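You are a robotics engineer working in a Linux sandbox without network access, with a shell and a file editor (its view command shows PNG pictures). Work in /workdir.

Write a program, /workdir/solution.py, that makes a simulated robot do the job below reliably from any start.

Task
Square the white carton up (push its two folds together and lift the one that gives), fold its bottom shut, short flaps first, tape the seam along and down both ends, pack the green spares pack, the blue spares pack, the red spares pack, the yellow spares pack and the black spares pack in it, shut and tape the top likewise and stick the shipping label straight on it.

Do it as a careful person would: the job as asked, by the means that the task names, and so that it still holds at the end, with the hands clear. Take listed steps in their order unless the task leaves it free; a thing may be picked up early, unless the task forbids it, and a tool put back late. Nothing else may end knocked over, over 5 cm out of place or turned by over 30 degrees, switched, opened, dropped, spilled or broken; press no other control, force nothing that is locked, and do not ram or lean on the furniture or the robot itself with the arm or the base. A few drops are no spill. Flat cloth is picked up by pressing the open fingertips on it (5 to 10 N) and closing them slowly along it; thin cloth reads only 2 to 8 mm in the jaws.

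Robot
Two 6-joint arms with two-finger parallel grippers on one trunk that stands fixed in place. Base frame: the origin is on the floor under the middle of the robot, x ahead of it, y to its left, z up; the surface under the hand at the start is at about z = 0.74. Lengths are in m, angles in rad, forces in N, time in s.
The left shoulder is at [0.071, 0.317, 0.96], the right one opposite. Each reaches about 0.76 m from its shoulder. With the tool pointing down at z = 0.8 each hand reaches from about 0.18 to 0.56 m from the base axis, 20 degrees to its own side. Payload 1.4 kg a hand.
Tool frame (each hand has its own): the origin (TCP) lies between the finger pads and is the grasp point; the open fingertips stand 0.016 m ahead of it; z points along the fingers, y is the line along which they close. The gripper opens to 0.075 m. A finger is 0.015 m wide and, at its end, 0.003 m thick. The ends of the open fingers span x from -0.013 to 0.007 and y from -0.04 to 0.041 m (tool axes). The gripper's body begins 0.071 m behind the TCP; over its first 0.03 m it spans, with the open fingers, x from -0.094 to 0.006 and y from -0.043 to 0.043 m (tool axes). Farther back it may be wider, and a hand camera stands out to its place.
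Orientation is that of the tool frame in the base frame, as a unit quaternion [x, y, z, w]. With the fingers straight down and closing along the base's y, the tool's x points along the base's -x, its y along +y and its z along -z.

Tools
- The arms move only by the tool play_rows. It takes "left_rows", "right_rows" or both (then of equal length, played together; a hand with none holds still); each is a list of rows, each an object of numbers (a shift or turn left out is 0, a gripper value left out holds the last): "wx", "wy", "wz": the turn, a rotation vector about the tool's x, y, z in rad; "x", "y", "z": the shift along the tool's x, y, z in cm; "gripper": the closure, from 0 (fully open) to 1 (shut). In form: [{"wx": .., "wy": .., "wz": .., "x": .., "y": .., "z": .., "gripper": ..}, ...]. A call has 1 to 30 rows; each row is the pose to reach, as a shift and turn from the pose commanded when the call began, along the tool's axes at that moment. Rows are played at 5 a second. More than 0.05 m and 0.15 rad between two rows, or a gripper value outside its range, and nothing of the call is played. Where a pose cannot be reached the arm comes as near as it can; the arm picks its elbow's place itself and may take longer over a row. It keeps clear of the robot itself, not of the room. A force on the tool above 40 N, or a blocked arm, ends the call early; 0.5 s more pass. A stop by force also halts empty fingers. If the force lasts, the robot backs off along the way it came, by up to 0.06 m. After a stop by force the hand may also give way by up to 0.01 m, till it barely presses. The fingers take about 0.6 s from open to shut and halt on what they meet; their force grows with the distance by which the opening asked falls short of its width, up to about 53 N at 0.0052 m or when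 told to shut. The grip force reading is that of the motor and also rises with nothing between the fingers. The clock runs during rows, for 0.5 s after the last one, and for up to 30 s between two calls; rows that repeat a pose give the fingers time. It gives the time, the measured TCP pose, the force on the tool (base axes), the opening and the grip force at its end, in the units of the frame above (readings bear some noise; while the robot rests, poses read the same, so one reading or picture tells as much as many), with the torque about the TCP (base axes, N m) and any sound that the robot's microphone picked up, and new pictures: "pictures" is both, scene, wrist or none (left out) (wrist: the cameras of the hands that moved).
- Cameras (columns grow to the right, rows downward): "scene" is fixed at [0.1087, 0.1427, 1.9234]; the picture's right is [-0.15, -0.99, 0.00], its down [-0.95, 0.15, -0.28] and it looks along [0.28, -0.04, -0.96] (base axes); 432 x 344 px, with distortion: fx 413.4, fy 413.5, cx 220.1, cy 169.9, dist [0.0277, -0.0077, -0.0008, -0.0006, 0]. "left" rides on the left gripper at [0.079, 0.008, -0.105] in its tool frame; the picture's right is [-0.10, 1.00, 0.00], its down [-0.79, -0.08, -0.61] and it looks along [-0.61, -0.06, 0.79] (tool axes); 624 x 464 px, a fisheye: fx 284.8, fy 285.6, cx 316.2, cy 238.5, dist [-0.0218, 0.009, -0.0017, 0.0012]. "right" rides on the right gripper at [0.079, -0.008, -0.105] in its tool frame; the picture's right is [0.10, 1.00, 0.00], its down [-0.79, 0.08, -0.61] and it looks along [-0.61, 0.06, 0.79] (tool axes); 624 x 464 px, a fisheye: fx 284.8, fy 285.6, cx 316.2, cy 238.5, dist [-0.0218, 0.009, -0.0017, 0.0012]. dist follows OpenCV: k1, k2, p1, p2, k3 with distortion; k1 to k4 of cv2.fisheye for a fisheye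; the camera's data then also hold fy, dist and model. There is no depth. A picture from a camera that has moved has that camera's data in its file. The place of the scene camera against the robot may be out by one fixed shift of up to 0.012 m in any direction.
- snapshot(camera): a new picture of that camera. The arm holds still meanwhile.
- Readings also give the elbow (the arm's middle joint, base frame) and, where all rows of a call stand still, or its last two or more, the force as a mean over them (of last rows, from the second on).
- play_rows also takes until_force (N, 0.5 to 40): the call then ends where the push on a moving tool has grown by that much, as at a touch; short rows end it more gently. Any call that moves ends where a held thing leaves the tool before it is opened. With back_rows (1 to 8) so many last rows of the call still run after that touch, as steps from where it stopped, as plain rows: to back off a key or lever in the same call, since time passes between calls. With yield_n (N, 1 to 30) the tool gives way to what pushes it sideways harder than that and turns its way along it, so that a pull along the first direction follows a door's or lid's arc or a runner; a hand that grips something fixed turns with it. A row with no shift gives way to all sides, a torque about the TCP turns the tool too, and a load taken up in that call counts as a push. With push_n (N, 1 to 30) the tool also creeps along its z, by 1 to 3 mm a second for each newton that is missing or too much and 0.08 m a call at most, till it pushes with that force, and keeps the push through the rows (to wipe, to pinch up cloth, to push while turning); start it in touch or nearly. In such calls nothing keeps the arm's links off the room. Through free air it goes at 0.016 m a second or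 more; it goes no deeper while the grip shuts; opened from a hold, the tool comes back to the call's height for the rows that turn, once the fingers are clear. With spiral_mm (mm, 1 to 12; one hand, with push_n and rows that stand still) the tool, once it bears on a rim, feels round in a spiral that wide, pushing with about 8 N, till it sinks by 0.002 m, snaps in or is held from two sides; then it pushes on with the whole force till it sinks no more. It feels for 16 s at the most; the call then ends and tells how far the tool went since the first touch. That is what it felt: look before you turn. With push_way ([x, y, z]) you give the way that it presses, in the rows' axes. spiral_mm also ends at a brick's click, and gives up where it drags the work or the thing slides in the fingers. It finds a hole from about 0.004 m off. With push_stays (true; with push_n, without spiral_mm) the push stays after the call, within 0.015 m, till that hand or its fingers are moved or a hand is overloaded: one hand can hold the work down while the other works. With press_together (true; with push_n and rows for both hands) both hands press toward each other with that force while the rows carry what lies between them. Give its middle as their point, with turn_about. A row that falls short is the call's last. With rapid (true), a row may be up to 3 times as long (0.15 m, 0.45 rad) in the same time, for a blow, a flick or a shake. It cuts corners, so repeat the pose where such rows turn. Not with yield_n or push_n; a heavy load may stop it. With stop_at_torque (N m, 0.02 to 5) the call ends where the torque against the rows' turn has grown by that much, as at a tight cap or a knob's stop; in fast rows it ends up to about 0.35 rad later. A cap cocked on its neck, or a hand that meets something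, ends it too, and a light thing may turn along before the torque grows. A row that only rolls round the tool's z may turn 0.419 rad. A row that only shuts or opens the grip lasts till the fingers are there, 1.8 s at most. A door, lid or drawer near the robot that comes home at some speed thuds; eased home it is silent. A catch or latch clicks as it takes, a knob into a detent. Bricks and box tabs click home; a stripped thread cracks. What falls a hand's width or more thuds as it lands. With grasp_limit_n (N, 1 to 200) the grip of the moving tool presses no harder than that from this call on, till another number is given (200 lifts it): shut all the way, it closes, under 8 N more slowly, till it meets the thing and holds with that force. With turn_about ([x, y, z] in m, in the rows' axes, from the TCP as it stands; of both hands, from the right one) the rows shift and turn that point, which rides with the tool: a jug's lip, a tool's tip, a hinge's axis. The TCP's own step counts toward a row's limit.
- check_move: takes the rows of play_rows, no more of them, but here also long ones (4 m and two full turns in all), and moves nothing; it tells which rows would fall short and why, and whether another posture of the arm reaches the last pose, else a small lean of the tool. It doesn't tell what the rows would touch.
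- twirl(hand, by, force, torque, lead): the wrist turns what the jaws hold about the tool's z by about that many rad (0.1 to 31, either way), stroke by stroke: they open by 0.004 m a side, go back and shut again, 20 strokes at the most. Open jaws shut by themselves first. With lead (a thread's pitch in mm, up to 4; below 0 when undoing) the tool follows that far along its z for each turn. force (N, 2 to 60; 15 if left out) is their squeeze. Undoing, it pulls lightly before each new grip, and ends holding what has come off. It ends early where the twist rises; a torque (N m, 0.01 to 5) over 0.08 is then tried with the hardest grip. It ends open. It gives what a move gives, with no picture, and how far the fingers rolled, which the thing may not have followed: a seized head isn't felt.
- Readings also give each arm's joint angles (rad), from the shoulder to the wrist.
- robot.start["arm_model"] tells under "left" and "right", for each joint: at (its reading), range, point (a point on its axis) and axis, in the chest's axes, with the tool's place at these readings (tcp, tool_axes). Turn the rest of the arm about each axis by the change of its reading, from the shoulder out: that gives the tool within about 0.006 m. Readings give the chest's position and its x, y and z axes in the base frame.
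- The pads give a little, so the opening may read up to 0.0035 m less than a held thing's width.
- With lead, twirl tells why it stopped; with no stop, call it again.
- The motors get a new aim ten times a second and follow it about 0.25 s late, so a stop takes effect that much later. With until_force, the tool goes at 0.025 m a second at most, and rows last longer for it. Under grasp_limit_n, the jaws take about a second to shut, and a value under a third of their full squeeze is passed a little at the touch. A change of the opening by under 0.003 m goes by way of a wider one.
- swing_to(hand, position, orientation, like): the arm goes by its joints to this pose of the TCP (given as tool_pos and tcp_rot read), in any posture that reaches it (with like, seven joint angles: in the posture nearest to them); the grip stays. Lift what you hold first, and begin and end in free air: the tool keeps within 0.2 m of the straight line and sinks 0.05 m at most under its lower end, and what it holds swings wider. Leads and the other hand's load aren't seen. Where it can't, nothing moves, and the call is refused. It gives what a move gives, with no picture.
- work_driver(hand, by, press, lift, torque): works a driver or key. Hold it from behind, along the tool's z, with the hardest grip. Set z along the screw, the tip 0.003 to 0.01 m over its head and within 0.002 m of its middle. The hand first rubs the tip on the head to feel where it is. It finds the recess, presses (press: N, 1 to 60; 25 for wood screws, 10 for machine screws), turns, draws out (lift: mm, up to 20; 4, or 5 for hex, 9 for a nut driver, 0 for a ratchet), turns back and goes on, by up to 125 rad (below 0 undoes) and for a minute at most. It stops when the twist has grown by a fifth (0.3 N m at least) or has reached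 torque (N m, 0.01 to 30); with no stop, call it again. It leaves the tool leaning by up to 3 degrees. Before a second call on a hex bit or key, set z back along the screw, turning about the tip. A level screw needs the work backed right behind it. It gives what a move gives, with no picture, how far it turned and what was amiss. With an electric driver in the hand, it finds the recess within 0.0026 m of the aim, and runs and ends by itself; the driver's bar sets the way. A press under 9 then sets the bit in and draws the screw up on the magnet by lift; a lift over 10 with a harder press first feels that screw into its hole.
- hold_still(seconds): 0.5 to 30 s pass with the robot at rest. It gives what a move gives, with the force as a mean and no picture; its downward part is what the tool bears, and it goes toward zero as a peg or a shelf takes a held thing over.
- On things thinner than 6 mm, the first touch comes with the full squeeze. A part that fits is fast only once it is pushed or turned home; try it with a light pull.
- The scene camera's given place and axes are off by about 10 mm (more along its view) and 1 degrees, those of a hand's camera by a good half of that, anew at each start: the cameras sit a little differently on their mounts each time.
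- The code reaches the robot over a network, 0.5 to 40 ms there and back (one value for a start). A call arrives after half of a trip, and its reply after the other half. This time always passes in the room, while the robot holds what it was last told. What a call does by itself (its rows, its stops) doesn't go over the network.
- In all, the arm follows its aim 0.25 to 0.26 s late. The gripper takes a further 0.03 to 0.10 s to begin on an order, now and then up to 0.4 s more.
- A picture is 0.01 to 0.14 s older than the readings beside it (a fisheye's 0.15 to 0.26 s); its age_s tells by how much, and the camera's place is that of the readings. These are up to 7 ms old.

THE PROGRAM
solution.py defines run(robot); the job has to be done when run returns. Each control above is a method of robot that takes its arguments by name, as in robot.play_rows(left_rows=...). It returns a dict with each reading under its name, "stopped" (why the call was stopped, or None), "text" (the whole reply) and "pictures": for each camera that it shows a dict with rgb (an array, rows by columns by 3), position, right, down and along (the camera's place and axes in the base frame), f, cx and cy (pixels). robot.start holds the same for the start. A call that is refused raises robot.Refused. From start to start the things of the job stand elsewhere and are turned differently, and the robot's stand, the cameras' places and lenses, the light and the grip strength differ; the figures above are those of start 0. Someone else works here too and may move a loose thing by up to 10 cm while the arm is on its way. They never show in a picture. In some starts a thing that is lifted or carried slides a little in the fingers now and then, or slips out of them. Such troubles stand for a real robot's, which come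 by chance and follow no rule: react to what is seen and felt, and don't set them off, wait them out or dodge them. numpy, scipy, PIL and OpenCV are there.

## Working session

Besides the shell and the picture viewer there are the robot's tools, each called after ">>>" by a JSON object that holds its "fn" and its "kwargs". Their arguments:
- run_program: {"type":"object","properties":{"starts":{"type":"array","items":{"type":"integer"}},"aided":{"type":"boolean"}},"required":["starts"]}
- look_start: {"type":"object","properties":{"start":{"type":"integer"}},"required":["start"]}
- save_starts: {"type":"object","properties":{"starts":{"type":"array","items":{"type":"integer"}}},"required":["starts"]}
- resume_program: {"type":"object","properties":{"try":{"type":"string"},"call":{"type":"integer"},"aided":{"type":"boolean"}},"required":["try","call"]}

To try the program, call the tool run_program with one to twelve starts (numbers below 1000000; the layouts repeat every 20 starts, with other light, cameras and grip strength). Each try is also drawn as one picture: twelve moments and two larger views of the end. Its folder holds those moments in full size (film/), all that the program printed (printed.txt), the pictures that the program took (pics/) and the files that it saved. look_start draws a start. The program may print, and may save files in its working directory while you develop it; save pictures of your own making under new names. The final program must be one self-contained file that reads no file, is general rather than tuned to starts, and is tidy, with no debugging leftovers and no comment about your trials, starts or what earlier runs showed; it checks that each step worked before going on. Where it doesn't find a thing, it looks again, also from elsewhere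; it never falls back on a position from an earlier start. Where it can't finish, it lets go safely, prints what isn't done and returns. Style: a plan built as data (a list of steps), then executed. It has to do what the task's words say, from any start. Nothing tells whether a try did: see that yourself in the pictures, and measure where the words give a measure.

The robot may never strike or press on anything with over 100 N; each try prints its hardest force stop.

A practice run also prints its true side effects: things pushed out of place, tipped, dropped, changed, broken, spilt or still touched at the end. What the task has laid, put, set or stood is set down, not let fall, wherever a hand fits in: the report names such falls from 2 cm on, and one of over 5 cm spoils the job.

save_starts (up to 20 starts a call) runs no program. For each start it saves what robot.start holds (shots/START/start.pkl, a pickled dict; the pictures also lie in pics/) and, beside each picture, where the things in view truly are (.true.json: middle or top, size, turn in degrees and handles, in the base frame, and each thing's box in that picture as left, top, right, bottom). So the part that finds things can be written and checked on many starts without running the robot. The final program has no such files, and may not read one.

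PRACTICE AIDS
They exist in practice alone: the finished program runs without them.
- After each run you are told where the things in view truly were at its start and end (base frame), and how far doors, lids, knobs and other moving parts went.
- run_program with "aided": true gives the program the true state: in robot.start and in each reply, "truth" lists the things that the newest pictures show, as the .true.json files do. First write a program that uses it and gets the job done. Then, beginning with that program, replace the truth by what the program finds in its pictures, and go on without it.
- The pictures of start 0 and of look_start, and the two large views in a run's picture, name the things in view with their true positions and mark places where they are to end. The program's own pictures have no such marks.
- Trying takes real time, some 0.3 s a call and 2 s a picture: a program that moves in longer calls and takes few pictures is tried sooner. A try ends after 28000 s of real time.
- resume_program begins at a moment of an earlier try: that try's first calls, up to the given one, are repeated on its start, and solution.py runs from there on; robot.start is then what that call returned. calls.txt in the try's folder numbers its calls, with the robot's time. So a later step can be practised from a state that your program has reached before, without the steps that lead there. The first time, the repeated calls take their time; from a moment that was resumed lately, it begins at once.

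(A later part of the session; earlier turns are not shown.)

```bash
cd /workdir; cat src/g_eyes.py src/n_run.py src/dev2.py
```

```text
from d_see import *
from f_plan import *

USUAL_ERRORS = np.r_[0.006, 0.01, 0.012, 0.06, 0.025, 0.04, [0.02] * 3, [0.006] * 3, [0.01] * 3]
TIP_CORNERS = np.array([[0.0058, side * 0.039, 0.0155] for side in (-1, 1)])
WIDE, CLOSE = (40, 28, 18, 10, 6, 4), (12, 7, 4)
MISFIT = 0.025


class Eyes:
    """Looks with the hands' cameras and keeps the places of the things up to date."""

    def __init__(self, planner):
        self.planner, self.rig, self.things = planner, planner.rig, planner.things
        self.table_colours, self.doubted = {}, None

    def view(self, arm):
        """A new picture by this hand, once it has come to rest, with the robot masked out."""
        self.rig.settle()
        picture = self.rig.robot.snapshot(camera=arm.hand)["pictures"][arm.hand]
        if arm not in self.table_colours:
            self.table_colours[arm] = table_colour(Camera(picture, *arm.camera(arm.q)))
        view = View(arm, picture, self.table_colours[arm])
        own, other = (self.planner.outline(each, each.q) for each in (arm, self.rig.other(arm)))
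        view.hide_balls(np.r_[own[UPPER_ARM], other])
        view.hide(corners_of(TRUNK[0]))
        fingers = np.split(own[FINGERS], 2)
        for part in (*fingers, np.r_[fingers[0][-3:], fingers[1][-3:], own[FINGERS.stop:][:6]]):
            view.hide((part[:, None, :3] + (part[:, None, 3:] + 0.002) * block(2)).reshape(-1, 3))
        return view

    def look(self, arms, target, distance=0.32, slope=55, swing=0, spread=0.0, grip=None):
        """Views of a point, or of one beside it for each hand, from about this far, this steeply and this much from the hand's own side."""
        changes = sorted(product((0, 1, 2, -1), (0, 1, -1, 2), (0, 1, -1, 2, -2), (0, 2, -2)), key=np.linalg.norm)
        options = [(distance + 0.04 * d, slope + 10 * s, swing + 20 * w, 20 * r) for d, s, w, r in changes]
        goals, partner = {}, () if len(arms) == 2 else None
        for arm in arms:
            aim = lambda *option: [self.planner.viewpoint(arm, target + Y * arm.side * spread, *option)]
            goals[arm] = aim(*self.planner.choose(arm, "look", options, aim, partner=partner))[0].but(grip=grip)
            partner = self.planner.posed(arm, goals[arm])
        self.planner.go(goals)
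        return [self.view(arm) for arm in arms]

    def fingertips(self, views):
        """The pixels of a hand's open fingertips: the ends of what stays dark in all of its views."""
        light = np.max([view.log[..., 1] for view in views], axis=0)
        tips = []
        for u, v in views[0].pixels(Frame(*views[0].arm.pose(views[0].q))(TIP_CORNERS)).astype(int) - 35:
            rows, columns = np.nonzero(cv2.resize(light[v:v + 70, u:u + 70], None, fx=4, fy=4, interpolation=cv2.INTER_CUBIC) < -0.45)
            if not len(rows):
                raise Trouble("a fingertip does not show in its hand's pictures")
            tips.append([u + (columns[rows < rows.min() + 6].mean() - 1.5) / 4, v + (rows.min() - 1.5) / 4])
        return np.array(tips)

    def calibrate(self, views, things, reaches):
        """Find how each arm's readings and camera are off, from varied views of the same things."""
        own = {arm: [view for view in views if view.arm is arm] for arm in self.rig.arms}
        tips = {arm: self.fingertips(own[arm]) for arm in own}
        middles = {arm: arm_base(arm.hand) + [0.3, 0, -0.15] for arm in own}

        def place_cameras(errors):
            doubts = []
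            for arm, arm_errors in zip(own, np.split(errors, 2)):
                arm.errors = arm_errors
                for view in own[arm]:
                    view.p, view.R = arm.camera(view.q)
                doubts += [arm.errors / USUAL_ERRORS, (view.pixels(Frame(*arm.pose(view.q))(TIP_CORNERS)) - tips[arm]).ravel() / 0.6,
                           (arm.pose(joints_for(arm.hand, middles[arm], DOWN)[0])[0] - middles[arm]) / 0.002]
            return np.concatenate(doubts)

        matches = fit(views, things, reaches, np.concatenate([arm.errors for arm in own]), place_cameras)
        for arm in own:
            arm.goal = Goal(*arm.pose(arm.aim))
        return matches

    def spot(self, thing, views, low, high, yaws=None):
        """Place a thing where the views show it within an area; gives how well they do, or 0."""
        match, frame = search(views, thing.pattern, low, high, rad(thing.yaws if yaws is None else yaws))
        seen = thing.moved(frame)
        edges = match >= 0.48 and (fit(views, [seen], CLOSE)[0] if thing.outlines else 8)
        if edges < 8:
            return 0
        thing.frame = seen.frame
        return match * edges

    def find(self, arm, name):
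        """Look for a thing, whichever way up, round its last place, from one side after another; gives the views that show it."""
        thing, last, views = self.things[name], self.things[name].frame, []
        for distance, slope, swing, within in ((0.28, 65, 0, 0.13), (0.38, 60, 40, 0.25), (0.4, 55, -30, 0.4)):
            views += self.look([arm], last(thing.centre), distance, slope, swing, grip=0)
            scores = {guise: self.spot(guise, views, last.p[:2] - within, last.p[:2] + within) for guise in overturned(name) or [thing]}
            if max(scores.values()) > 9:
                vars(thing).update(vars(max(scores, key=scores.get)))
                return views
        raise Trouble(f"the {name} is not to be seen")

    def find_inside(self, arm, colour, levels):
        """A pack as it lies in the open carton, on one of these levels, placed in the carton's axes; None if it is not there."""
        carton = self.things["carton"].frame
        for swing in (0, 60):
            view, = views = self.look([arm], carton.p, 0.38, 80, swing, grip=0)
            light, floor = view.log.max(2), carton(grid(np.linspace(-0.07, 0.07), np.linspace(-0.11, 0.11), FLOOR))
            view.maps["black"] = np.uint8(255 * ramp(light - np.quantile(view.sample(floor, light), 0.35), -0.45, -0.75))
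            found = []
            for pack, level in product(overturned(colour), levels):
                pattern = [*pack.pattern[:2], ("not " + colour, pack.size[2], patch(*pack.size[:2] / 2 + 0.012, rim=0.006))]
                found.append((*search(views, [(look, height + level, points) for look, height, points in pattern],
                                      carton.p[:2] - [0.07, 0.11], carton.p[:2] + [0.07, 0.11], rad(range(0, 180, 10))), pack, level))
            match, frame, pack, level = max(found, key=lambda each: each[0])
            if match > 0.5:
                pack.frame = Frame(carton.local(frame.p) + UP * level, carton.R.T @ frame.R)
                return pack

    def confirm(self, arm, name):
        """See from where the hand is that a thing is still there, and exactly where."""
        thing = self.things[name]
        if not self.spot(thing, [self.view(arm)], thing.frame.p[:2] - 0.015, thing.frame.p[:2] + 0.015, np.degrees(thing.frame.yaw) + np.arange(-12, 13, 4)):
            self.find(arm, name)
            raise Trouble(f"the {name} was not where it had been")

    def misfit(self, views, carton, slack=0.0):
        """How much of the views contradicts a supposed carton: table seen in it, and card seen beside it."""
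        filled = [corners_of(box, 0.012 + slack) for name, thing in {**self.things, "carton": carton}.items() if name != "table" for box in thing.boxes()]
        table_top = self.things["table"].frame(block([*2 * (HALF_TABLE - 0.06), 0]))
        body = carton.frame(carton.solids[0] - slack * np.sign(carton.solids[0] - carton.centre) * [1, 1, 0])
        wrong, area = 0, 2000
        for view in views:
            inside = view.within(body) & view.clear
            if carton.raised():
                inside &= ~view.cover(np.vstack(carton.raised()))
            beside = view.cover(table_top) & view.cover(carton.frame(resting((0.5, 0.7, 0.3)))) & ~view.cover(*filled) & view.clear
            tableness = view.maps["table"].astype(int) - view.maps["wall"]
            amiss = inside & (tableness > 100) | beside & (tableness < -150)
            wrong += np.sum(cv2.erode(amiss, np.ones((5, 5))))
            area += np.sum(inside)
        return wrong / area

    def match_carton(self, views, carton, shift):
        """How many points of a carton's outline match the views once it is fitted to them from beside its place, and that fit."""
        carton = carton.but(frame=carton.frame.then([*shift, 0]))
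        matches = fit(views, [carton], WIDE)[0]
        return matches * (self.misfit(views, carton) < MISFIT), carton

    def find_carton(self, arms=None, others=()):
        """Look at the carton from one side after another, till it is found as supposed or as one of the others; gives the views."""
        supposed = self.things["carton"]
        for distance, slope, swing in ((0.42, 55, 20), (0.46, 60, 45), (0.46, 65, -10)):
            views = self.look(arms or self.rig.arms, supposed.frame(supposed.centre * [1, 1, 0]), distance, slope, swing, 0.05)
            for shift in sorted(product((0, -0.08, 0.08), repeat=2), key=np.linalg.norm):
                matches, carton = max((self.match_carton(views, carton, shift) for carton in (supposed, *others)),
                                      key=lambda match: match[0] * (1.3 if match[1].stance == supposed.stance else 1))
                if matches >= 20 * len(views):
                    self.things["carton"] = carton
                    return views
        raise Trouble(f"the carton is not to be seen as it should be ({supposed.stance})")

    def confirm_carton(self, *arms):
        """See from where the hands are that the carton is still there, unless a better look has since settled that doubt."""
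        carton = self.things["carton"]
        settled = self.doubted not in (None, carton) and carton.off(self.doubted) < 0.008
        if not settled and self.misfit([self.view(arm) for arm in arms], carton, 0.006) > MISFIT:
            self.doubted = carton
            raise Trouble("the carton was not where it had been")

    def roller_offset(self, arm, along):
        """How far the tape on the gun's roller is to the side of the seam, seen by a hand that looks along the seam; 0 if it does not show."""
        view, top, across = self.view(arm), self.things["carton"].top, np.arange(-0.07, 0.07, 0.0005)
        ahead = grid(across, np.linspace(0.03, 0.08, 16), SKIN)
        lines = [top(ahead @ rz(slant) + Y * max(along, -0.065)) for slant in np.linspace(-0.08, 0.08, 9)]
        light = np.transpose([view.sample(points, view.log[..., 1].copy()).mean(1) for points in lines])
        dark = cv2.morphologyEx(light, cv2.MORPH_BLACKHAT, np.ones((17, 1))).max(1) * (np.abs(across) < 0.02)
        seam = across[np.argmax(dark)] if dark.max() > 0.06 else 0
        levels = view.sample(top(grid(across, np.arange(-0.01, 0.05, 0.001), along + 0.012)[..., [0, 2, 1]]), view.map("tape")).T > 100
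        spans = [across[level][[0, -1]] - seam for level in levels if level.sum() > 50][:12]
        if len(spans) < 5:
            return 0
        low, high = np.median(spans, axis=0)
        hidden = TAPE_WIDTH - (high - low)
        return (low + high + np.sign(low + high) * hidden * (hidden > 0.006)) / 2

    def taped(self, views):
        """The least share of the seam, and of a stretch down either end, that the views show covered with tape."""
        top, shares = self.things["carton"].top, []
        stretches = [(UP, grid([-0.006, 0.006], np.linspace(-0.115, 0.115, 47), SKIN))]
        stretches += [(way, grid([-0.006, 0.006], -np.linspace(0.008, 0.04, 9), way[1] * (HALF_LENGTH + SKIN))[..., [0, 2, 1]]) for way in (Y, -Y)]
        for normal, points in stretches:
            facing = [view for view in views if (top.local(view.p) - points[0, 0]) @ normal > 0.03]
            seen = [np.array([view.shows("tape", top(points + Y * slack)) for view in facing]) for slack in (-0.006, 0, 0.006)]
            shares.append(max(np.sum(each > 0.4) / max(np.isfinite(each).sum(), 1) for each in seen))
        return min(shares)

    def label_offered(self, arm):
        """Look whether the label lies on its feeder."""
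        label = self.things["feeder"].frame.then(UP * FEEDER_TOP)
        return np.nanmean(self.look([arm], label.p, 0.3, 60)[0].shows("pale", label(patch(0.035, 0.03, 0.015)[None]))) > 0.5

    def label_slant(self, views):
        """The angle, in degrees, between the carton's edges and the lines of print on its top."""
        points = grid(np.arange(-0.08, 0.08, 0.001), np.arange(-0.11, 0.11, 0.001), SKIN)
        angles, sharpness, area = np.arange(-45, 45.0), 0, 0
        for view in views:
            light, clear = (view.sample(self.things["carton"].top(points), image) for image in (view.log[..., 0].copy(), view.clear))
            ink = points[(cv2.morphologyEx(light, cv2.MORPH_BLACKHAT, np.ones((11, 11))) > 0.18) & (clear > 0)]
            lines = [np.histogram(ink @ rz(rad(angle))[:, 1], np.arange(-0.1505, 0.15, 0.002))[0] for angle in angles]
            sharpness, area = sharpness + np.sum(np.diff(lines) ** 2, axis=1), max(area, len(ink))
        if area < 400:
            raise Trouble("the label does not show on the carton")
        return angles[np.argmax(sharpness)]
from m_label import *

PLAN = [
    ("find the carton", calibrate),
    ("find the other things", survey),
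    ("lay the tape gun ready", ready_gun),
    ("move the packs out of the way", make_room),
    ("square the carton up", square_up),
    ("turn the carton bottom up", tip_over, "on flaps", "turn"),
    ("move the carton to where its bottom is shut", shift, "bottom"),
    ("fold the short bottom flaps", fold_short_flaps, "bottom", 132),
    ("fold the long bottom flaps", fold_long_flaps, "bottom"),
    ("tape the bottom", tape_seam, "bottom"),
    ("lay the carton on its side", tip_over, "on side", "pack"),
    ("stand the carton on its bottom", tip_over, "upright", "pack"),
    *[(f"pack the {colour} spares pack", stow, colour) for colour in PACKS],
    ("move the carton to where its top is shut", shift, "top"),
    ("fold the short top flaps", fold_short_flaps, "top", 124),
    ("fold the long top flaps", fold_long_flaps, "top"),
    ("tape the top", tape_seam, "top"),
    ("move the carton to where it is labelled", slide, "label"),
    ("peel the shipping label off its feeder", take_label),
    ("lay the shipping label on the carton", lay_label),
    ("press the shipping label down", press_label),
    ("put the tape gun back", return_gun),
    ("take the hands clear", Job.let_go),
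]
ATTEMPTS = 8


def attempt(job, action, *arguments):
    """Tells whether an action went through; whatever stops it, the hands must still be got clear."""
    try:
        action(job, *arguments)
    except Exception as trouble:
        print(f"Trouble: {trouble}.")
        return False
    return True


def run(robot):
    job = Job(robot)
    for number, (what, *step) in enumerate(PLAN):
        for tries in range(ATTEMPTS):
            job.retrying = tries > 0
            if attempt(job, *step):
                break
            any(attempt(job, recover) for _ in range(ATTEMPTS))
        else:
            print("Not done: " + "; ".join(what for what, *_ in PLAN[number:]) + ".")
            return
    print("The carton is packed, taped and labelled.")
"""development runner: runs steps of PLAN with logging, checkpoints for resume"""
from n_run import *
from dev import Spy,sys,time,pickle,glob,os,traceback
import copy as cp, g_eyes, b_rig, io
def key(r): return np.r_[r['clock']*.0002,r['left_tool_pos'],r['right_tool_pos'],r['left_gripper_width'],r['right_gripper_width']]
def freeze(job):
    r,l,v=job.rig.robot,job.rig.last,job.__dict__.pop('first_views',None); job.rig.robot=job.rig.last=None
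    b=pickle.dumps(job); job.rig.robot,job.rig.last,job.first_views=r,l,v; return b
def diff(f,p,yaw,per=360): return '(%+.0f %+.0f %+.1f)'%(*(1000*(f.p[:2]-np.array(p)[:2])),wrap(np.degrees(f.yaw)-yaw,per))
LOG=io.StringIO()
def log(*a): print(*a,file=LOG)
def where(): return next((f'{f.name}:{f.lineno}' for f in traceback.extract_stack()[::-1] if os.path.basename(f.filename)[:2] in('k_','l_','m_','j_') and f.name not in('move','go')),'')
def instrument(S):
    if hasattr(Rig,'_play'): return
    Rig._play,Eyes._misfit,search0,fit0=Rig.play,Eyes.misfit,g_eyes.search,g_eyes.fit
    def play(g,paths,**k):
        try: g._play(paths,**k)
        finally:
            r=g.last; log(f'#{g.robot.n} t={r["clock"]:.0f} {where()}',*[f'{a.hand[0].upper()} e{((a.where(a.goal.point)-a.goal.spot)*1000).round().astype(int)} F{np.round(r[a.hand+"_contact_force"]).astype(int)} w{a.width*1000:.1f} m{a.margin(a.goal):.2f}' for a in paths],r.get('heard',''),r['stopped'] or '')
    def misfit(e,v,c,*a): m=e._misfit(v,c,*a); log(f'   #{e.rig.robot.n} misfit {m:.3f}',c.stance,c.slant,c.frame.p[:2],'%.1f'%np.degrees(c.frame.yaw)); return m
    def search(*a): r=search0(*a); log('   search %.2f'%r[0],a[1][0][0]); return r
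    def fit(v,t,re,*a): r=fit0(v,t,re,*a); LOG.write(f'   fit {r} {len(v)}'+'\n'*(re is CLOSE or len(v)>5)); return r
    taped0=Eyes.taped
    def taped(*a): r=taped0(*a); log('   taped %.2f'%r); return r
    Eyes.taped=taped; ro0=Eyes.roller_offset
    def ro(*a): r=ro0(*a); log('   roller %.1f'%(r*1000)); return r
    Eyes.roller_offset=ro
    Rig.play,Eyes.misfit,g_eyes.search,g_eyes.fit=play,misfit,search,fit
def state(S,job):
    T=S.T; o=''
    for n,t in job.things.items():
        if n in PACKS and n in T: o+=n[:3]+diff(t.frame,T[n]['centre'],T[n]['yaw'],180)
        if n=='gun' and 'handles' in T.get('red tape gun',{}): o+=' gun'+diff(t.frame,T['red tape gun']['handles'][0],T['red tape gun']['yaw'])
        if n=='feeder' and 'shipping label' in T: o+=' lab'+diff(t.frame,T['shipping label']['centre'],T['shipping label']['yaw']+90)
        if n=='carton' and t.stance in('on flaps','upright') and 'inside' in T: o+=' box'+diff(t.frame,T['inside']['top'],T['inside']['yaw']+90,180)
    return o+' '+' '.join(''.join(w[0] for w in n.split())+f"={t['now']:.0f}" for n,t in sorted(T.items()) if 'now' in t and t['n']>=S.n-3)
def upgrade(job):
    job.__dict__.setdefault('label_hold',None); job.__dict__.setdefault('blocked',[]); job.stowed=job.stowed if isinstance(job.stowed,dict) else dict(zip(PACKS,job.stowed)); t=job.things.get('table')
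    if t and abs(t.centre[1]+.1)<1e-6: job.things['table']=make_table(); job.things['table'].frame=t.frame.then([*HALF_TABLE,0])
    [a.__dict__.setdefault('refused',[]) for a in job.arms]
    job.__dict__.setdefault('tape_runs',[]); job.fallen=set(job.fallen); g=job.things.get('gun')
    if g: g.__dict__.setdefault('lie','side'); job.__dict__.setdefault('gun_place',g.frame)
    return job
def runner(until=99,extra=None,attempts=1,skip=(),before=None):
    def run(robot):
        S=Spy(robot); S.say=log; instrument(S); marks=[]; first=0
        if robot.start.get('clock',0)>0:
            best=(9,None)
            for f in sorted(glob.glob('/workdir/runs/*/job.pkl'))[-40:]:
                for k,*a in pickle.load(open(f,'rb')):
                    d=np.abs(k-key(robot.start)).max()
                    if d<=best[0]: best=(d,a)
            if best[0]>.003: print('NO MATCH',best[0])
            first,b,S.n,T=best[1]; job=upgrade(pickle.loads(b)); S.T={**T,**S.T}; job.rig.robot=S; [a.__dict__.setdefault('astray',False) for a in job.arms]; job.rig.note(robot.start)
            if 'carton' in job.things and job.carton.stance=='flat': job.carton.slant=2
            job.eyes.__dict__.setdefault('doubted',None); job.__dict__.setdefault('fallen',{}); job.__dict__.setdefault('stowed',[])
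            first=[s[0] for s in PLAN].index(first)+1
        else: job=Job(S); job.rig.last=robot.start
        try:
            if before: before(S,job)
            for i,(what,action,*args) in list(enumerate(PLAN))[first:until]:
                if i in skip: continue
                for k in range(attempts):
                    job.retrying=k>0
                    try: action(job,*args); break
                    except Trouble as e:
                        if k==attempts-1: raise
                        print('TROUBLE',S.n,i,e); log('TROUBLE',e); any(attempt(job,recover) for _ in range(4))
                marks.append((key(job.rig.last),what,freeze(job),S.n,dict(S.T)))
                log(f'== {i} {what}',state(S,job)); print(S.n,end=' ')
            if extra: extra(S,job)
        except Exception: print('\n',[f'{f.name}:{f.lineno}' for f in traceback.extract_tb(sys.exc_info()[2])][1:],repr(sys.exc_info()[1])[:200])
        finally:
            pickle.dump(marks,open('job.pkl','wb')); pickle.dump(S.log,open('log.pkl','wb')); open('trace.txt','w').write(LOG.getvalue()); print('t',job.rig.last['clock'],'real',round(time.time()-S.t0))
    return run
```

```bash
cd /workdir; ls runs | tail -15; cat runs/106_start106/printed.txt; tail -30 runs/106_start106/trace.txt; ls runs/106_start106 runs/106_start106/pics | head -40; cat src/i_layout.py
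```

```text
104_start93
104_start95
104_start97
104_start98
105_start100
105_start101
105_start102
105_start103
105_start104
105_start105
105_start106
105_start107
105_start88
105_start95
106_start106
DROP (0.24, -0.04, -16)
299 found left [0.569, 0.115, 0.789] 148.0 90 [0.649, 0.066, 0.772] | ('back', array([0.629, 0.082]), 148)
t 666.9 real 58
#285 t=601 take:68 R e[1 0 1] F[-3 -1  0] w46.8 m0.69  
   search 0.85 red
   fit [36.] 1
#288 t=604 take:70 R e[-4 -1  0] F[0 0 2] w46.8 m0.56  
#289 t=606 take:72 R e[-1 -1 -1] F[1 0 0] w22.0 m0.56  
#290 t=607 take:75 R e[1 0 1] F[ 1 -1 -6] w22.0 m0.61  
#292 t=616  R e[-1  3  4] F[ 0  0 -2] w21.7 m0.50  
#293 t=617  R e[2 6 8] F[-2 -2  0] w37.8 m0.50 thud 
#294 t=618  R e[2 5 7] F[1 5 0] w0.0 m0.50  
#296 t=623 rest:36 L e[ 1 -2  0] F[1 0 0] w0.0 m0.23 R e[ 3 -2  0] F[2 1 1] w0.0 m0.22  
#297 t=628 recover:262 L e[-3 -1 -3] F[0 0 2] w75.0 m0.22  
   search 0.43 red
   search 0.55 red
   fit [10.] 1
   search 0.65 red
   fit [36.] 1
   search 0.55 red
   fit [8.] 1
#300 t=634 rest:36 L e[ 2 -2  0] F[1 0 0] w75.0 m0.23  
#302 t=640 locate:124 L e[-1  0 -2] F[-1  0  1] w75.0 m0.26 R e[-1  0 -1] F[0 0 1] w0.0 m0.18  
   fit [157.] 2   #305 misfit 0.000 on flaps 90 [ 0.476 -0.124] -5.0
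#307 t=648 rest:36 L e[ 1 -2  1] F[2 0 1] w75.0 m0.23 R e[0 1 0] F[0 0 0] w0.0 m0.22  
#309 t=653 locate:124 L e[-3 -2 -1] F[-2  0  2] w75.0 m0.32 R e[ 1 -2 -2] F[ 0  3 -1] w0.0 m0.22  
   fit [85.] 2   #312 misfit 0.000 on flaps 90 [ 0.471 -0.119] -7.5
#314 t=660 rest:36 L e[ 1 -1  1] F[3 0 0] w75.0 m0.23 R e[ 0 -1  0] F[-2  0 -2] w0.0 m0.22  
#316 t=666 locate:124 L e[-2 -2  0] F[ 0 -1  2] w75.0 m0.17 R e[-1  2 -1] F[0 0 1] w0.0 m0.18  
   fit [153.] 2   #319 misfit 0.000 on flaps 90 [ 0.471 -0.123] -6.5
runs/106_start106:
calls.txt
film
film.png
job.pkl
log.pkl
pics
printed.txt
solution.py
trace.txt

runs/106_start106/pics:
325_right.json
325_right.png
329_right.json
329_right.png
342_left.json
342_left.png
348_left.json
348_left.png
349_right.json
349_right.png
355_left.json
355_left.png
356_right.json
356_right.png
362_left.json
362_left.png
363_right.json
363_right.png
from h_poses import *


class Knack:
    """A piece of hand work on the carton: keys(arm, carton, *style) gives its telling goals in one of its styles.

    raised names the flaps that stand up meanwhile, and beside(carton) gives the goals of the tape gun meanwhile. The first
    style that leaves enough room is used.
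    """

    def __init__(self, hand, what, keys, styles=((),), width=0.0, raised=(), burden=NOTHING, beside=lambda carton: [],
                 touch=("carton",), enough=ROOMY):
        self.hand, self.what, self.keys, self.styles, self.raised, self.beside = hand, what, keys, list(styles), raised, beside
        self.shape, self.touch, self.enough = dict(width=width, burden=burden), touch, enough


def clamp_knacks(slope):
    keys = lambda arm, carton: [clamping(arm, carton.middle, slope, out) for out in (0, 0.03)]
    return [Knack(hand, "clamp the carton", keys, width=0.06) for hand in SIDE]


def pinch_knack(flap, styles, **more):
    keys = lambda arm, carton, *style: [pinching(arm, carton.top, flap, style, *key) for key in ((0, 0), (65, 0), (81, 0), (81, 0.05), (0, 0.07))]
    return Knack("left", f"pinch the {flap} flap", keys, styles, 0.01, **more)


def tape_knack(stance):
    """Running the tape gun, with an allowance for the way the carton creeps while its flaps are folded."""
    def keys(arm, carton):
        crept = Carton(carton.frame.then(Y * 0.012, rz(-0.04)), stance)
        return taping(crept, TAPE_DOWN[2:4] + TAPE_EASE + TAPE_CUT) + taping(carton, TAPE_START + TAPE_UP[3::5] + TAPE_ON)

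    return Knack("right", "run the tape gun", keys, width=0.022, burden=taping_grasp(stance).inverse().balls(make_gun().balls()))


def stow_knack(pack, berth):
    return Knack("left", "stow a pack", lambda arm, carton, grasp: stowing(carton, pack, berth, grasp)[::-1], zip(pack_grasps(pack)),
                 pack.width + 0.008, tuple(FLAP_WAYS))


def label_knack(feeder):
    def keys(arm, carton, tilt, *hold):
        return (label_pinching(offered_label(feeder), tilt, *hold)[:2] + label_holding(offered_label(feeder), LABEL_PEEL, tilt, *hold)
                + label_holding(label_place(carton.top), [LABEL_LAY[0], LABEL_LAY[-1], (-0.04, 0.012)], LABEL_TILT, *hold))

    styles = [(tilt, slew, camera) for tilt in (25, 35, 45, 55) for slew in sorted(range(-75, 16, 15), key=abs) for camera in (1, -1) if camera * slew >= -45]
    return Knack("right", "handle the label", keys, styles, 0.02, touch=("carton", "feeder"), enough=0.012)


DAB_STYLES = sorted(product((0, 15, 30), (0, 20, -20, 35, -35), (0, -90, 90)), key=lambda style: np.abs(style) @ [1, 1, 0.3])
FOLD_STYLES = [(0, 0), (10, 0), (-10, 0), (0, 12), (20, 0), (-20, 0), (10, 12), (0, 24), (10, 24), (-30, 0), (20, 32)]
BACK = Knack("left", "back the carton", lambda arm, carton, *style: [backing(carton.frame, *key, style) for key in ((0, 0.01, 0.05), (0, 0.01, 0), (65, 0, 0))],
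             FOLD_STYLES, enough=0.012)
PRY = Knack("right", "pry the carton", lambda arm, carton, *style: [prying(carton.frame, *key, style) for key in ((2, 0.015, 0.05), (2, 0.015, 0), (75, 0, 0))],
            FOLD_STYLES)
LIFT_FOLD = Knack("right", "lift the fold", lambda arm, carton, *style: [bending(carton.frame, *key, style) for key in ((20, 0.03, 0.03), (20, 0, 0), (65, 0, 0))],
                  FOLD_STYLES, 0.045)
SQUARE = [Knack("left", "back the carton", lambda arm, carton: [backing(carton.frame, 95, out, out) for out in (0, 0.04)]),
          Knack("right", "bend the carton", lambda arm, carton: [bending(carton.frame, 65, 0.06, 0.04), bending(carton.frame, 129)], width=0.02)]
HOIST = [Knack(hand, "lift the carton", lambda arm, carton: [hoisting(arm, carton, up) for up in (0, 0.055)], width=0.05) for hand in SIDE]
FOLD = [Knack(hand, "fold a short flap", lambda arm, carton: [folding(arm, carton.top, *key) for key in ((0, 0.035), (60,), (124,))],
              raised=("far", "near")) for hand in SIDE]
SINK = Knack("right", "hold the short flaps", lambda arm, carton: [sinking(arm, carton.top, *key) for key in ((0.04,), (0.085,), (0.11, -0.01))], width=0.025)
PINCH = {"far": pinch_knack("far", [(55, 1), (50, 1)], raised=["near"], enough=0.018),
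         "near": pinch_knack("near", product((80, 90, 70, 100), (-1, 1)))}
CREASE = Knack("right", "crease the flaps", lambda arm, carton: [creasing(arm, carton.top, flap, 85, off) for flap in PINCH for off in (0, 0.065)])
STRADDLE = Knack("left", "hold the seam", lambda arm, carton: [straddling(arm, carton.top, up) for up in (0, 0.06)], width=JAWS)
TAPE = {stance: tape_knack(stance) for stance in TAPING_TILTS}
ANCHOR = Knack("left", "hold the carton down", lambda *where: anchoring(*where) + [anchoring(*where)[2].but(push=np.array([0, 3, -13]))],
               product((-0.01, -0.04, 0.025), (27, 31, 23, 35, 19), (10, 22, -3), (-50, -25, -75, -100)),
               beside=lambda carton: taping(carton, TAPE_ON[-1:] + TAPE_DOWN), enough=0.016)
PRESS = Knack("left", "press the label", lambda arm, carton: [label_pressing(arm, carton.top, along, 0.03) for along in (0.045, -0.045)], width=0.045)
SEAL = [PINCH["near"], PINCH["far"], STRADDLE, CREASE, SINK, *FOLD, ANCHOR]
STOW = [stow_knack(make_pack(colour), berth) for colour, berth in BERTHS.items()]

# Where the carton is worked on: its stance there, the work, and the places (x, y, yaw) to choose from.
STATIONS = {
    "square": ("tube", SQUARE + clamp_knacks(TURN_FROM), ((0.42, 0.4, 0.44, 0.38), (0.04, 0, 0.08), (0,))),
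    "turn": ("on flaps", clamp_knacks(TURN_TO) + HOIST, ((0.42, 0.4, 0.44), (0, 0.04), (0,))),
    "bottom": ("on flaps", [TAPE["on flaps"]] + SEAL + clamp_knacks(TURN_FROM) + HOIST, ((0.45, 0.43, 0.47, 0.41), (-0.06, -0.08, -0.04, -0.1, -0.02), (4, 0, 10))),
    "pack": ("upright", clamp_knacks(TURN_TO) + HOIST + STOW, ((0.42, 0.4, 0.44), (0.04, 0, 0.08), (0,))),
    "top": ("upright", [TAPE["upright"]] + SEAL + clamp_knacks(SLIDING) + HOIST, ((0.47, 0.45, 0.49, 0.43), (-0.08, -0.06, -0.1, -0.04, -0.01), (4, 0, 10, -6))),
    "label": ("upright", clamp_knacks(SLIDING) + [PRESS], ((0.42, 0.39, 0.45, 0.36, 0.48), (0, 0.04, 0.08, 0.12, 0.16), (0,))),
}


def prying_place(flat):
    """The flat carton where it is opened: as it lies, or farther out if its flaps would rise against the robot's trunk."""
    nearest = flat.frame(flat.solids[0])[:, 0].min()
    return Carton(Frame(flat.frame.p + X * (0 if nearest > 0.172 else 0.22 - nearest), flat.frame.R))


def places_near(frame, xs, ys, yaws, lever=0.0):
    """A grid of places on the table, the nearest to a frame first; a turn counts as much as it moves the end of the lever."""
    distance = lambda place: np.hypot(*(frame.p[:2] - place[:2])) + lever * abs(wrap(rad(place[2]) - frame.yaw, 2 * np.pi))
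    return (standing(x, y, rad(yaw)) for x, y, yaw in sorted(product(xs, ys, yaws), key=distance))


class Layout:
    """Chooses where and in what style the work is done, and keeps the room for it free."""

    def __init__(self, planner):
        self.planner, self.rig, self.things = planner, planner.rig, planner.things
        self.stations, self.reserved = {}, NOTHING

    def fixtures(self):
        return {name: self.things[name] for name in ("table", "sheet", "feeder")}

    def try_knack(self, knack, carton, things, beat=-1.0):
        """The room that a knack has at a carton, its best style, and balls that outline the arm at it."""
        arm, shut = getattr(self.rig, knack.hand), Carton(carton.frame, carton.stance, shut=90)
        shut.flaps.update(dict.fromkeys(knack.raised, 0))
        shut.hollow = len(knack.raised) == 4
        partner = np.vstack([NOTHING] + [self.planner.posed(self.rig.right, goal, **TAPE[carton.stance].shape) for goal in knack.beside(carton)])
        keys = lambda *style: knack.keys(arm, carton, *style)
        room, style = self.planner.best(arm, knack.styles, keys, beat, knack.enough, touch=knack.touch, things={**things, "carton": shut},
                                        partner=partner, **knack.shape)
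        return room, style, [] if style is None else [self.planner.posed(arm, goal, **knack.shape) for goal in keys(*style)]

    def style(self, knack, carton=None):
        style = self.try_knack(knack, carton or self.things["carton"], self.things, TIGHT)[1]
        if style is None:
            raise Trouble(f"the {knack.hand} hand has no room to {knack.what}")
        return style

    def choose_station(self, name, gun, more_knacks=()):
        """Choose the place that leaves a station's work the most room; gives balls that outline that work."""
        stance, knacks, choices = STATIONS[name]
        fixed, least, needed = self.fixtures(), 0.1 ** 2, None
        for x, y, yaw in product(*choices):
            carton = Carton(standing(x, y, rad(yaw)), stance)
            balls = [carton.frame.balls(carton.balls())]
            lack = min(box_gaps(balls[0], [box for thing in (*fixed.values(), *gun.values()) for box in thing.boxes()]).min() - ROOMY, 0) ** 2
            for knack in (*knacks, *more_knacks):
                if lack < least:
                    things = fixed if knack in (*TAPE.values(), *more_knacks) else {**fixed, **gun}
                    room, _, outlines = self.try_knack(knack, carton, things, knack.enough - np.sqrt(least - lack) - 0.001)
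                    lack, balls = lack + max(knack.enough - room, 0) ** 2, balls + outlines * (knack not in TAPE.values())
            if lack < least:
                least, self.stations[name], needed = lack - 1e-5, carton, np.vstack(balls)
        if needed is None:
            raise Trouble("the table has no room for the work")
        return needed

    def choose_stations(self, **gun):
        """Choose all stations but the last, clear of the tape gun if that is to stay where it lies."""
        flat = self.stations["pry"] = prying_place(self.things["carton"])
        needed = [balls for knack in (BACK, PRY, LIFT_FOLD) for balls in self.try_knack(knack, flat, self.fixtures())[2]]
        needed.append(flat.frame.balls(flat.balls()))
        before = flat.frame
        for name in list(STATIONS)[:-1]:
            needed.append(self.choose_station(name, gun))
            carton = self.stations[name]
            needed += [before.toward(carton.frame, share).balls(carton.balls()) for share in (0, 0.33, 0.67)]
            before = carton.frame
        needed = np.vstack(needed)
        self.reserved = needed[needed[:, 2] - needed[:, 3] < TABLE + 0.1]

    def spare(self, thing):
        """How far a thing is from the room that the work needs."""
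        return box_gaps(self.reserved, thing.boxes()).min()

    def free_places(self, name, frames, apart, spare=-1.0):
        """Those of these places where a thing can be lowered onto the table, clear of the others and of the work."""
        thing, table = self.things[name], self.things["table"].frame
        others, balls = [box for other in self.things if other != name for box in self.things[other].boxes()], thing.balls()
        balls = np.r_[balls, Frame(UP * 0.035).balls(balls)]
        for frame in frames:
            on_table = np.abs(table.local(frame(np.vstack(thing.solids[-3:])))[:, :2]) < HALF_TABLE - 0.02
            if on_table.all() and box_gaps(frame.balls(balls), others).min() > apart and self.spare(thing.moved(frame)) > spare:
                yield frame
```

```bash
cd /workdir; cat src/l_carton.py
```

```text
from k_table import *

CLAMP, SPRUNG, TAPED = 8, SPRING * 90, 0.85
TAPE_TRIALS = 0, 0.006, -0.006


def stands_at(job, station, within):
    return job.carton.off(job.layout.stations[station]) < within


def find_tube(job):
    """Find the carton at whatever slant its end walls have; gives that slant."""
    frame = job.carton.frame
    job.eyes.find_carton(others=[Carton(frame)] + [Carton(frame, "tube", slant) for slant in range(10, 106, 5)])
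    return job.carton.slant


def back_up(job, style, right_goal):
    """Set the left fingertips beside their fold, just over the table as they feel it; gives that height."""
    left, frame, slant = job.left, job.carton.frame, job.carton.slant
    job.eyes.confirm_carton(*job.arms)
    job.move({left: [backing(frame, slant, 0.008, 0.003, style, push=-UP * force) for force in (0, 4, 8)], job.right: right_goal}, speed=0.05, rest=1)
    level = left.where(left.goal.point)[2] - TABLE + 0.0025
    if level > 0.009:
        raise Trouble("the left fingertips have not got down beside the fold")
    job.move({left: backing(frame, slant, 0.008, level, style)})
    return level


def squeeze(job, pose, frame, level, styles, way):
    """Push the two folds toward each other, through a list of slants and forces."""
    pushes = [(slant, unit([0, 0.12, 0.004] - lifted_fold(slant)) * force) for slant, force in way]
    job.move({job.left: [backing(frame, slant, 0, level + 0.007 * ramp(slant, 40, 65), styles[0], push=-Y * push[1]) for slant, push in pushes],
              job.right: [pose(frame, slant, 0, 0, styles[1], push=push) for slant, push in pushes]}, speed=0.04)


def draw_out(job, end):
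    """Slide the flat carton to another place beneath the fingertips of both hands."""
    drag, ways = 2.5 * unit(end.frame.p - job.carton.frame.p), {}
    for arm, along in zip(job.arms, (0.09, -0.25)):
        spots = [carton.frame([0.035, along, 0.008]) for carton in (job.carton, end)]
        keys = lambda style: [dabbing(arm, spot, style, *key, grip=1) for spot in spots for key in ((0.04, 0), (0.003, 0), (0, 6))]
        over, down, start, away, up, stop = keys(*job.planner.choose(arm, "slide the flat carton", zip(DAB_STYLES), keys, touch=["carton"], width=0))
        ways[arm] = [over, down, start, start.but(push=start.push + drag), stop.but(push=stop.push + drag), stop, up, away]
    job.go({arm: way.pop(0) for arm, way in ways.items()})
    job.eyes.confirm_carton(*job.arms)
    job.move(ways, speed=0.05)
    job.things["carton"] = end


def pry_open(job):
    """Push the folds of the flat carton together till the right one gives, and lift it."""
    left, right = job.arms
    first = find_tube(job)
    if first >= 15:
        return
    if not stands_at(job, "pry", 0.04):
        draw_out(job, job.layout.stations["pry"].but())
        first = find_tube(job)
    frame = job.carton.frame
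    styles = [job.layout.style(knack, Carton(frame)) for knack in (BACK, PRY)]
    job.go({left: backing(frame, first, 0.008, 0.05, styles[0], grip=1), right: prying(frame, 2, 0.015, 0.05, styles[1], grip=1)})
    level = back_up(job, styles[0], prying(frame, 2, 0.015, 0, styles[1]))
    for way in ([(2, 2), (2, 6)], [(5, 14), (5, 27)], [(8, 27), (15, 18), (25, 12), (40, 8), (60, 6)]):
        squeeze(job, prying, frame, level, styles, way)
    gave = job.reached(0.022, right)
    if gave:
        squeeze(job, prying, frame, level, styles, [(75, 5)])
        job.rig.wait(CREASE_TIME / 2)
    squeeze(job, prying, frame, level, styles, [(55, 4), (40, 4), (25, 2), (10, 0)])
    job.move({left: backing(frame, 10, 0.015, 0.03, styles[0]), right: prying(frame, 10, 0.025, 0.01, styles[1])}, speed=0.05)
    if not gave:
        raise Trouble("the fold does not give")
    job.things["carton"] = Carton(frame, "tube", 25)


def square_up(job):
    """Open the carton and bend it past square, so that it springs back to square."""
    left, right = job.arms
    pry_open(job)
    first = find_tube(job) - 3
    if first < 10:
        raise Trouble("the carton has fallen flat again")
    frame = job.carton.frame
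    styles = [job.layout.style(knack, Carton(frame)) for knack in (BACK, LIFT_FOLD)]
    job.go({left: backing(frame, first, 0.008, 0.05, styles[0], grip=1), right: bending(frame, first, 0.03, 0.03, styles[1], grip=0.4)})
    level = back_up(job, styles[0], bending(frame, first, 0, 0, styles[1]))
    job.rig.grip(0.72, right)
    squeeze(job, bending, frame, level, styles, [(slant, 5) for slant in np.linspace(first, max(first, 65), 4)])
    frame = job.layout.stations["square"].frame
    job.things["carton"] = Carton(frame, "tube", 100)
    squeeze(job, bending, frame, level, [(0, 0)] * 2, [(80, 4), (95, 4)])
    job.move({right: bending(frame, 100, push=[0, 2, -8])}, speed=0.04)
    job.check_reached("the lifted fold is not between the right fingers", 0.009, right)
    job.move({left: backing(frame, 95, 0.04, 0.04)})
    job.rest(left)
    job.move({right: [bending(frame, slant, push=[0, 2, -8]) for slant in (115, job.overbend)]}, speed=0.06)
    job.rig.wait(CREASE_TIME + 1)
    way = [bending(frame, slant, 0.015, 0.02) for slant in np.linspace(job.overbend + 5, 65, 7)]
    job.move({right: way + [bending(frame, 65, 0.06, 0.04)]}, speed=0.04)
    lack = 90 - find_tube(job)
    job.overbend = min(job.overbend + lack, 142)
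    if not -12 < lack < 7:
        raise Trouble("the carton does not stay square")


def clamp(job, slope):
    middle = job.carton.middle
    job.go({arm: clamping(arm, middle, slope, 0.03, grip=0.2) for arm in job.arms})
    job.eyes.confirm_carton(*job.arms)
    job.move({arm: [clamping(arm, middle, slope, 0, force) for force in (0, CLAMP)] for arm in job.arms}, speed=0.04)


def unclamp(job, carton, slope):
    job.things["carton"] = carton
    job.move({arm: [clamping(arm, carton.middle, slope, 0, CLAMP), clamping(arm, carton.middle, slope, 0.03)] for arm in job.arms}, speed=0.04)


def locate(job, *others):
    """Find the carton as it should be or as one of the others; till its bottom is taped it may be out of square."""
    carton = job.carton
    if carton.stance == "on flaps" and len(carton.raised()) == 4:
        others += tuple(carton.but(slant=90 + skew, frame=carton.frame.then(R=rz(-rad(skew)))) for skew in (5, -5, 10, -10, 16, -16))
    return job.eyes.find_carton(others=others)


def tip_over(job, stance, station):
    """Lift the carton between both hands and give it a quarter turn forward."""
    start, end = job.carton, Carton(job.layout.stations[station].frame, stance)
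    if job.retrying:
        locate(job, end)
        start = job.carton
    if start.stance == stance:
        return
    corners = start.middle.local(start.frame(start.solids[0]))
    clamp(job, TURN_FROM)
    way = []
    for share in np.linspace(0, 1, 7):
        height = 0.012 - (corners @ ry(share * np.pi / 2)[2]).min()
        way.append((start.frame.toward(end.frame, share).then(UP * height), TURN_FROM + share * (TURN_TO - TURN_FROM)))
    job.move({arm: [clamping(arm, middle, slope, 0, CLAMP) for middle, slope in way] for arm in job.arms}, speed=0.1, spin=0.45)
    unclamp(job, end, TURN_TO)
    locate(job, start.but(frame=end.frame))
    if job.carton.stance != stance:
        raise Trouble("the carton has not turned over")


def slide(job, station):
    """Slide the carton to another place between both hands."""
    if job.retrying:
        locate(job)
    start, end = job.carton, job.carton.but(frame=job.layout.stations[station].frame)

    def room(slope):
        return min(job.planner.rate(arm, [clamping(arm, carton.middle, slope, out, force) for out, force in ((0.03, 0), (0, 2 * CLAMP))],
                                    job.planner.gauge(arm, ["carton"], {**job.things, "carton": carton}, (), width=0.06))
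                   for arm, carton in product(job.arms, (start, end)))

    slope = max(SLIDING_SLOPES, key=lambda slope: min(room(slope), 0.008))
    clamp(job, slope)
    drag = 1.5 * unit(end.frame.p - start.frame.p)
    job.move({arm: [clamping(arm, carton.middle, slope).but(push=drag - carton.frame.R[:, 1] * arm.side * 2 * CLAMP) for carton in (start, end)]
              for arm in job.arms}, speed=0.05, rest=2)
    unclamp(job, end, slope)
    locate(job)
    if not stands_at(job, station, 0.025):
        raise Trouble("the carton has not got to its place")


def shift(job, station):
    """Carry the open carton by its short flaps to another place, which also sets it square."""
    if job.retrying:
        locate(job)
    start = job.carton
    end = start.but(frame=job.layout.stations[station].frame, slant=90)
    job.go({arm: hoisting(arm, start, 0.055, grip=0.35) for arm in job.arms})
    job.eyes.confirm_carton(*job.arms)
    job.move({arm: hoisting(arm, start) for arm in job.arms}, speed=0.08)
    job.rig.grip(1, *job.arms)
    if min(arm.width for arm in job.arms) < 0.001:
        raise Trouble("a short flap is not between the fingers")
    job.things["carton"] = end
    job.move({arm: [hoisting(arm, carton, 0.01, push=UP) for carton in (start, end)] + [hoisting(arm, end)] for arm in job.arms}, speed=0.06)
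    job.rig.grip(0.6, *job.arms)
    job.move({arm: hoisting(arm, end, 0.055) for arm in job.arms}, speed=0.1)
    locate(job)
    if abs(job.carton.slant - 90) > 6 or not stands_at(job, station, 0.02):
        raise Trouble("the carton does not stand square at its place")


def fetch_back(job, station):
    """On a second try, look for the carton anew and bring it back if it has strayed."""
    if job.retrying:
        locate(job)
        if not stands_at(job, station, 0.02):
            (shift if len(job.carton.raised()) == 4 else slide)(job, station)


def fold_short_flaps(job, station, bend):
    """Bend both short flaps in past level, so that they spring back to about level."""
    fetch_back(job, station)
    top = job.carton.top
    job.go({arm: folding(arm, top, 0, 0.035, grip=1) for arm in job.arms})
    job.eyes.confirm_carton(*job.arms)
    job.move({arm: [folding(arm, top, 0, 0.015)] + [folding(arm, top, angle, 0, 2) for angle in (*range(15, 121, 15), bend)] for arm in job.arms}, speed=0.04)
    job.carton.flaps.update(left=SPRING * bend, right=SPRING * bend)
    gave = job.reached(0.02, *job.arms)
    job.rig.wait(CREASE_TIME if gave else 0.5)
    job.move({arm: [folding(arm, top, angle) for angle in range(115, 39, -15)] + [folding(arm, top, 35, 0.035)] for arm in job.arms}, speed=0.04)
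    if not gave:
        raise Trouble("the short flaps do not give")
    locate(job)


def fold_long_flap(job, flap):
    """Bend a long flap in with the left hand and crease it with the right, which first holds the short flaps down."""
    left, right = job.arms
    carton, top = job.carton, job.carton.top
    style, rests_at = job.layout.style(PINCH[flap]), carton.flaps[flap]
    pinch = lambda *where, **more: pinching(left, top, flap, style, *where, **more)
    if flap == "far":
        job.go({right: sinking(right, top, 0.11, -0.01, grip=0.67), left: pinch(rests_at, 0.07, grip=0.3)})
        job.eyes.confirm_carton(*job.arms)
        job.move({right: [sinking(right, top, 0.05, -0.01), sinking(right, top, 0.04), sinking(right, top, force=2)]}, speed=0.06)
    else:
        job.go({left: pinch(rests_at, 0.07, grip=0.3)})
    job.move({left: [pinch(rests_at), pinch(max(rests_at, PINCH_FROM))]}, speed=0.08)
    job.rig.grip(1, left)
    if left.width < 0.001:
        carton.flaps[flap] = 25 - min(rests_at, 25)
        raise Trouble(f"the {flap} flap is not in the left hand")
    job.move({left: [pinch(angle) for angle in np.linspace(rests_at, 52, 4)[1:]]}, speed=0.05)
    carton.flaps[flap] = 25
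    if flap == "far":
        job.move({right: sinking(right, top, 0.085)}, speed=0.08)
        job.move({right: creasing(right, top, flap, 80, 0.05, grip=1), left: pinch(58, push=-2 * UP)}, by_joints=True, speed=0.1)
    elif right.goal.push.any():
        job.move({right: creasing(right, top, "far", 90, 0.065)}, speed=0.08)
    else:
        job.go({right: creasing(right, top, "far", 90, 0.065, grip=1)})
    job.move({right: creasing(right, top, flap, 80, 0.045), left: pinch(81, push=-2 * UP)}, speed=0.08)
    job.move({right: [creasing(right, top, flap, 80, 0.005), creasing(right, top, flap, 80, 0, 6)]}, speed=0.06)
    job.move({left: pinch(80, 0, 0.003, grip=0.85)}, rest=2)
    job.move({left: pinch(80, 0.05, 0.003)}, speed=0.08)
    job.move({right: creasing(right, top, flap, 90, 0, 12)}, speed=0.05)
    job.check_down(f"the {flap} flap does not lie flat", 0.01, right)
    carton.flaps[flap] = SPRUNG


def hold_seam(job):
    """Press both creased long flaps shut with the left hand."""
    left, right = job.arms
    top = job.carton.top
    job.go({left: straddling(left, top, 0.065, grip=0)})
    job.move({left: [straddling(left, top, up, force) for up, force in ((0.035, 0), (0.02, 7), (0, 12))]}, speed=0.04)
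    job.move({left: straddling(left, top, 0, 22), right: right.goal.but(UP * 0.04, push=np.zeros(3))}, speed=0.05)
    job.check_down("the long flaps do not stay shut", 0.005, left)
    job.carton.flaps = dict.fromkeys(FLAP_WAYS, 90)


def fold_long_flaps(job, station):
    """Fold and crease the long flaps, and leave the left hand holding them shut."""
    fetch_back(job, station)
    for flap in PINCH:
        if job.carton.flaps[flap] < SPRUNG:
            fold_long_flap(job, flap)
    hold_seam(job)


def stand_by(job, style, gun_goals):
    """Take the left hand out of the tape gun's way."""
    swept = np.vstack([job.planner.posed(job.right, goal) for goal in gun_goals])
    waiting = lambda *spot: [dabbing(job.left, np.array(spot), style, grip=1)]
    spot = job.planner.choose(job.left, "wait", product((0.4, 0.33, 0.26), (0.35, 0.45, 0.55), (1.0, 0.94)), waiting, partner=swept)
    job.go({job.left: waiting(*spot)[0]})


def roll(job, way, **pace):
    """Run the gun along a way, while the left hand bears against its push."""
    goals, brace = taping(job.carton, way, job.tape_aside), job.left.goal
    job.move({job.right: goals, job.left: [brace.but(push=brace.push * UP - 0.6 * goal.push * [1, 1, 0]) for goal in goals]}, **pace)


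def aim_gun(job, way, trial):
    """At the end of a way, see how far the roller is off the seam, and allow for that from here on."""
    name, gun, _ = job.held[job.right]
    job.check_grip(job.right, name, gun.width)
    job.tape_aside += trial - job.eyes.roller_offset(job.left, way[-1][0])
    job.hold(job.right, name, gun, taping_grasp(job.carton.stance, job.tape_aside))


def in_gun_reach(job):
    return min(map(job.right.margin, taping(job.carton, TAPE_START + TAPE_UP + TAPE_DOWN + TAPE_CUT))) > -0.04


def is_taped(job):
    """Look, if need be also from farther round its ends, whether the carton's seam is taped."""
    share = job.eyes.taped(locate(job))
    if share <= TAPED:
        with suppress(Trouble):
            share = job.eyes.taped(job.eyes.look(job.arms, job.carton.top.p, 0.3, 45, 50, HALF_LENGTH))
    return share > TAPED


def tape_seam(job, station):
    """Run the tape gun up the right end, along the seam and down the left end, while the left hand holds the carton."""
    left, right = job.arms
    if job.retrying:
        job.carton.flaps.update(far=SPRUNG, near=SPRUNG)
        locate(job)
        ready = bring_gun(job, job.gun_place, 0.15)
        if not (stands_at(job, station, 0.025) and in_gun_reach(job)):
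            slide(job, station)
        if not (ready or bring_gun(job, job.gun_place)):
            ready_gun(job)
        if is_taped(job):
            job.carton.flaps.update(far=90, near=90)
            return
        hold_seam(job)
    job.eyes.find_carton([right])
    carton, top = job.carton, job.carton.top
    if not in_gun_reach(job):
        raise Trouble("the carton has crept out of the tape gun's reach")
    job.take(right, "gun", taping_grasp(carton.stance))
    along, *style = job.layout.style(ANCHOR)
    over, *anchor = anchoring(left, carton, along, *style)
    job.tape_aside, trial = 0, TAPE_TRIALS[job.tape_runs.count(station) % len(TAPE_TRIALS)]
    job.go({right: taping(carton, TAPE_SIGHT)[0]}, speed=0.16, rest=2)
    aim_gun(job, TAPE_SIGHT, trial)
    job.move({right: taping(carton, TAPE_START, job.tape_aside)}, speed=0.08, rest=1)
    roll(job, TAPE_STICK, speed=0.04, rest=3)
    roll(job, TAPE_UP, speed=0.03)
    if not job.reached(0.03, right):
        roll(job, TAPE_UP[3:4], speed=0.08)
        raise Trouble("the tape gun does not roll along the seam")
    aim_gun(job, TAPE_UP, trial)
    job.move({left: [straddling(left, top, 0.03), straddling(left, top, 0.04, out=0.14)]}, speed=0.08)
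    stand_by(job, style, taping(carton, [(0.08, 0.014, lean, 0, 0) for lean in np.linspace(30, -70, 7)]))
    job.move({right: taping(carton, TAPE_ON, job.tape_aside)}, speed=0.05)
    job.go({left: over})
    job.move({left: anchor}, speed=0.04)
    roll(job, TAPE_DOWN + TAPE_EASE, speed=0.02)
    job.move({left: over}, speed=0.04)
    stand_by(job, style, taping(carton, TAPE_EASE + TAPE_CUT))
    job.move({right: taping(carton, TAPE_CUT, job.tape_aside)}, speed=0.05)
    job.tape_runs.append(station)
    job.put(right)
    if not is_taped(job):
        raise Trouble("the tape does not cover the seam and both ends")
```

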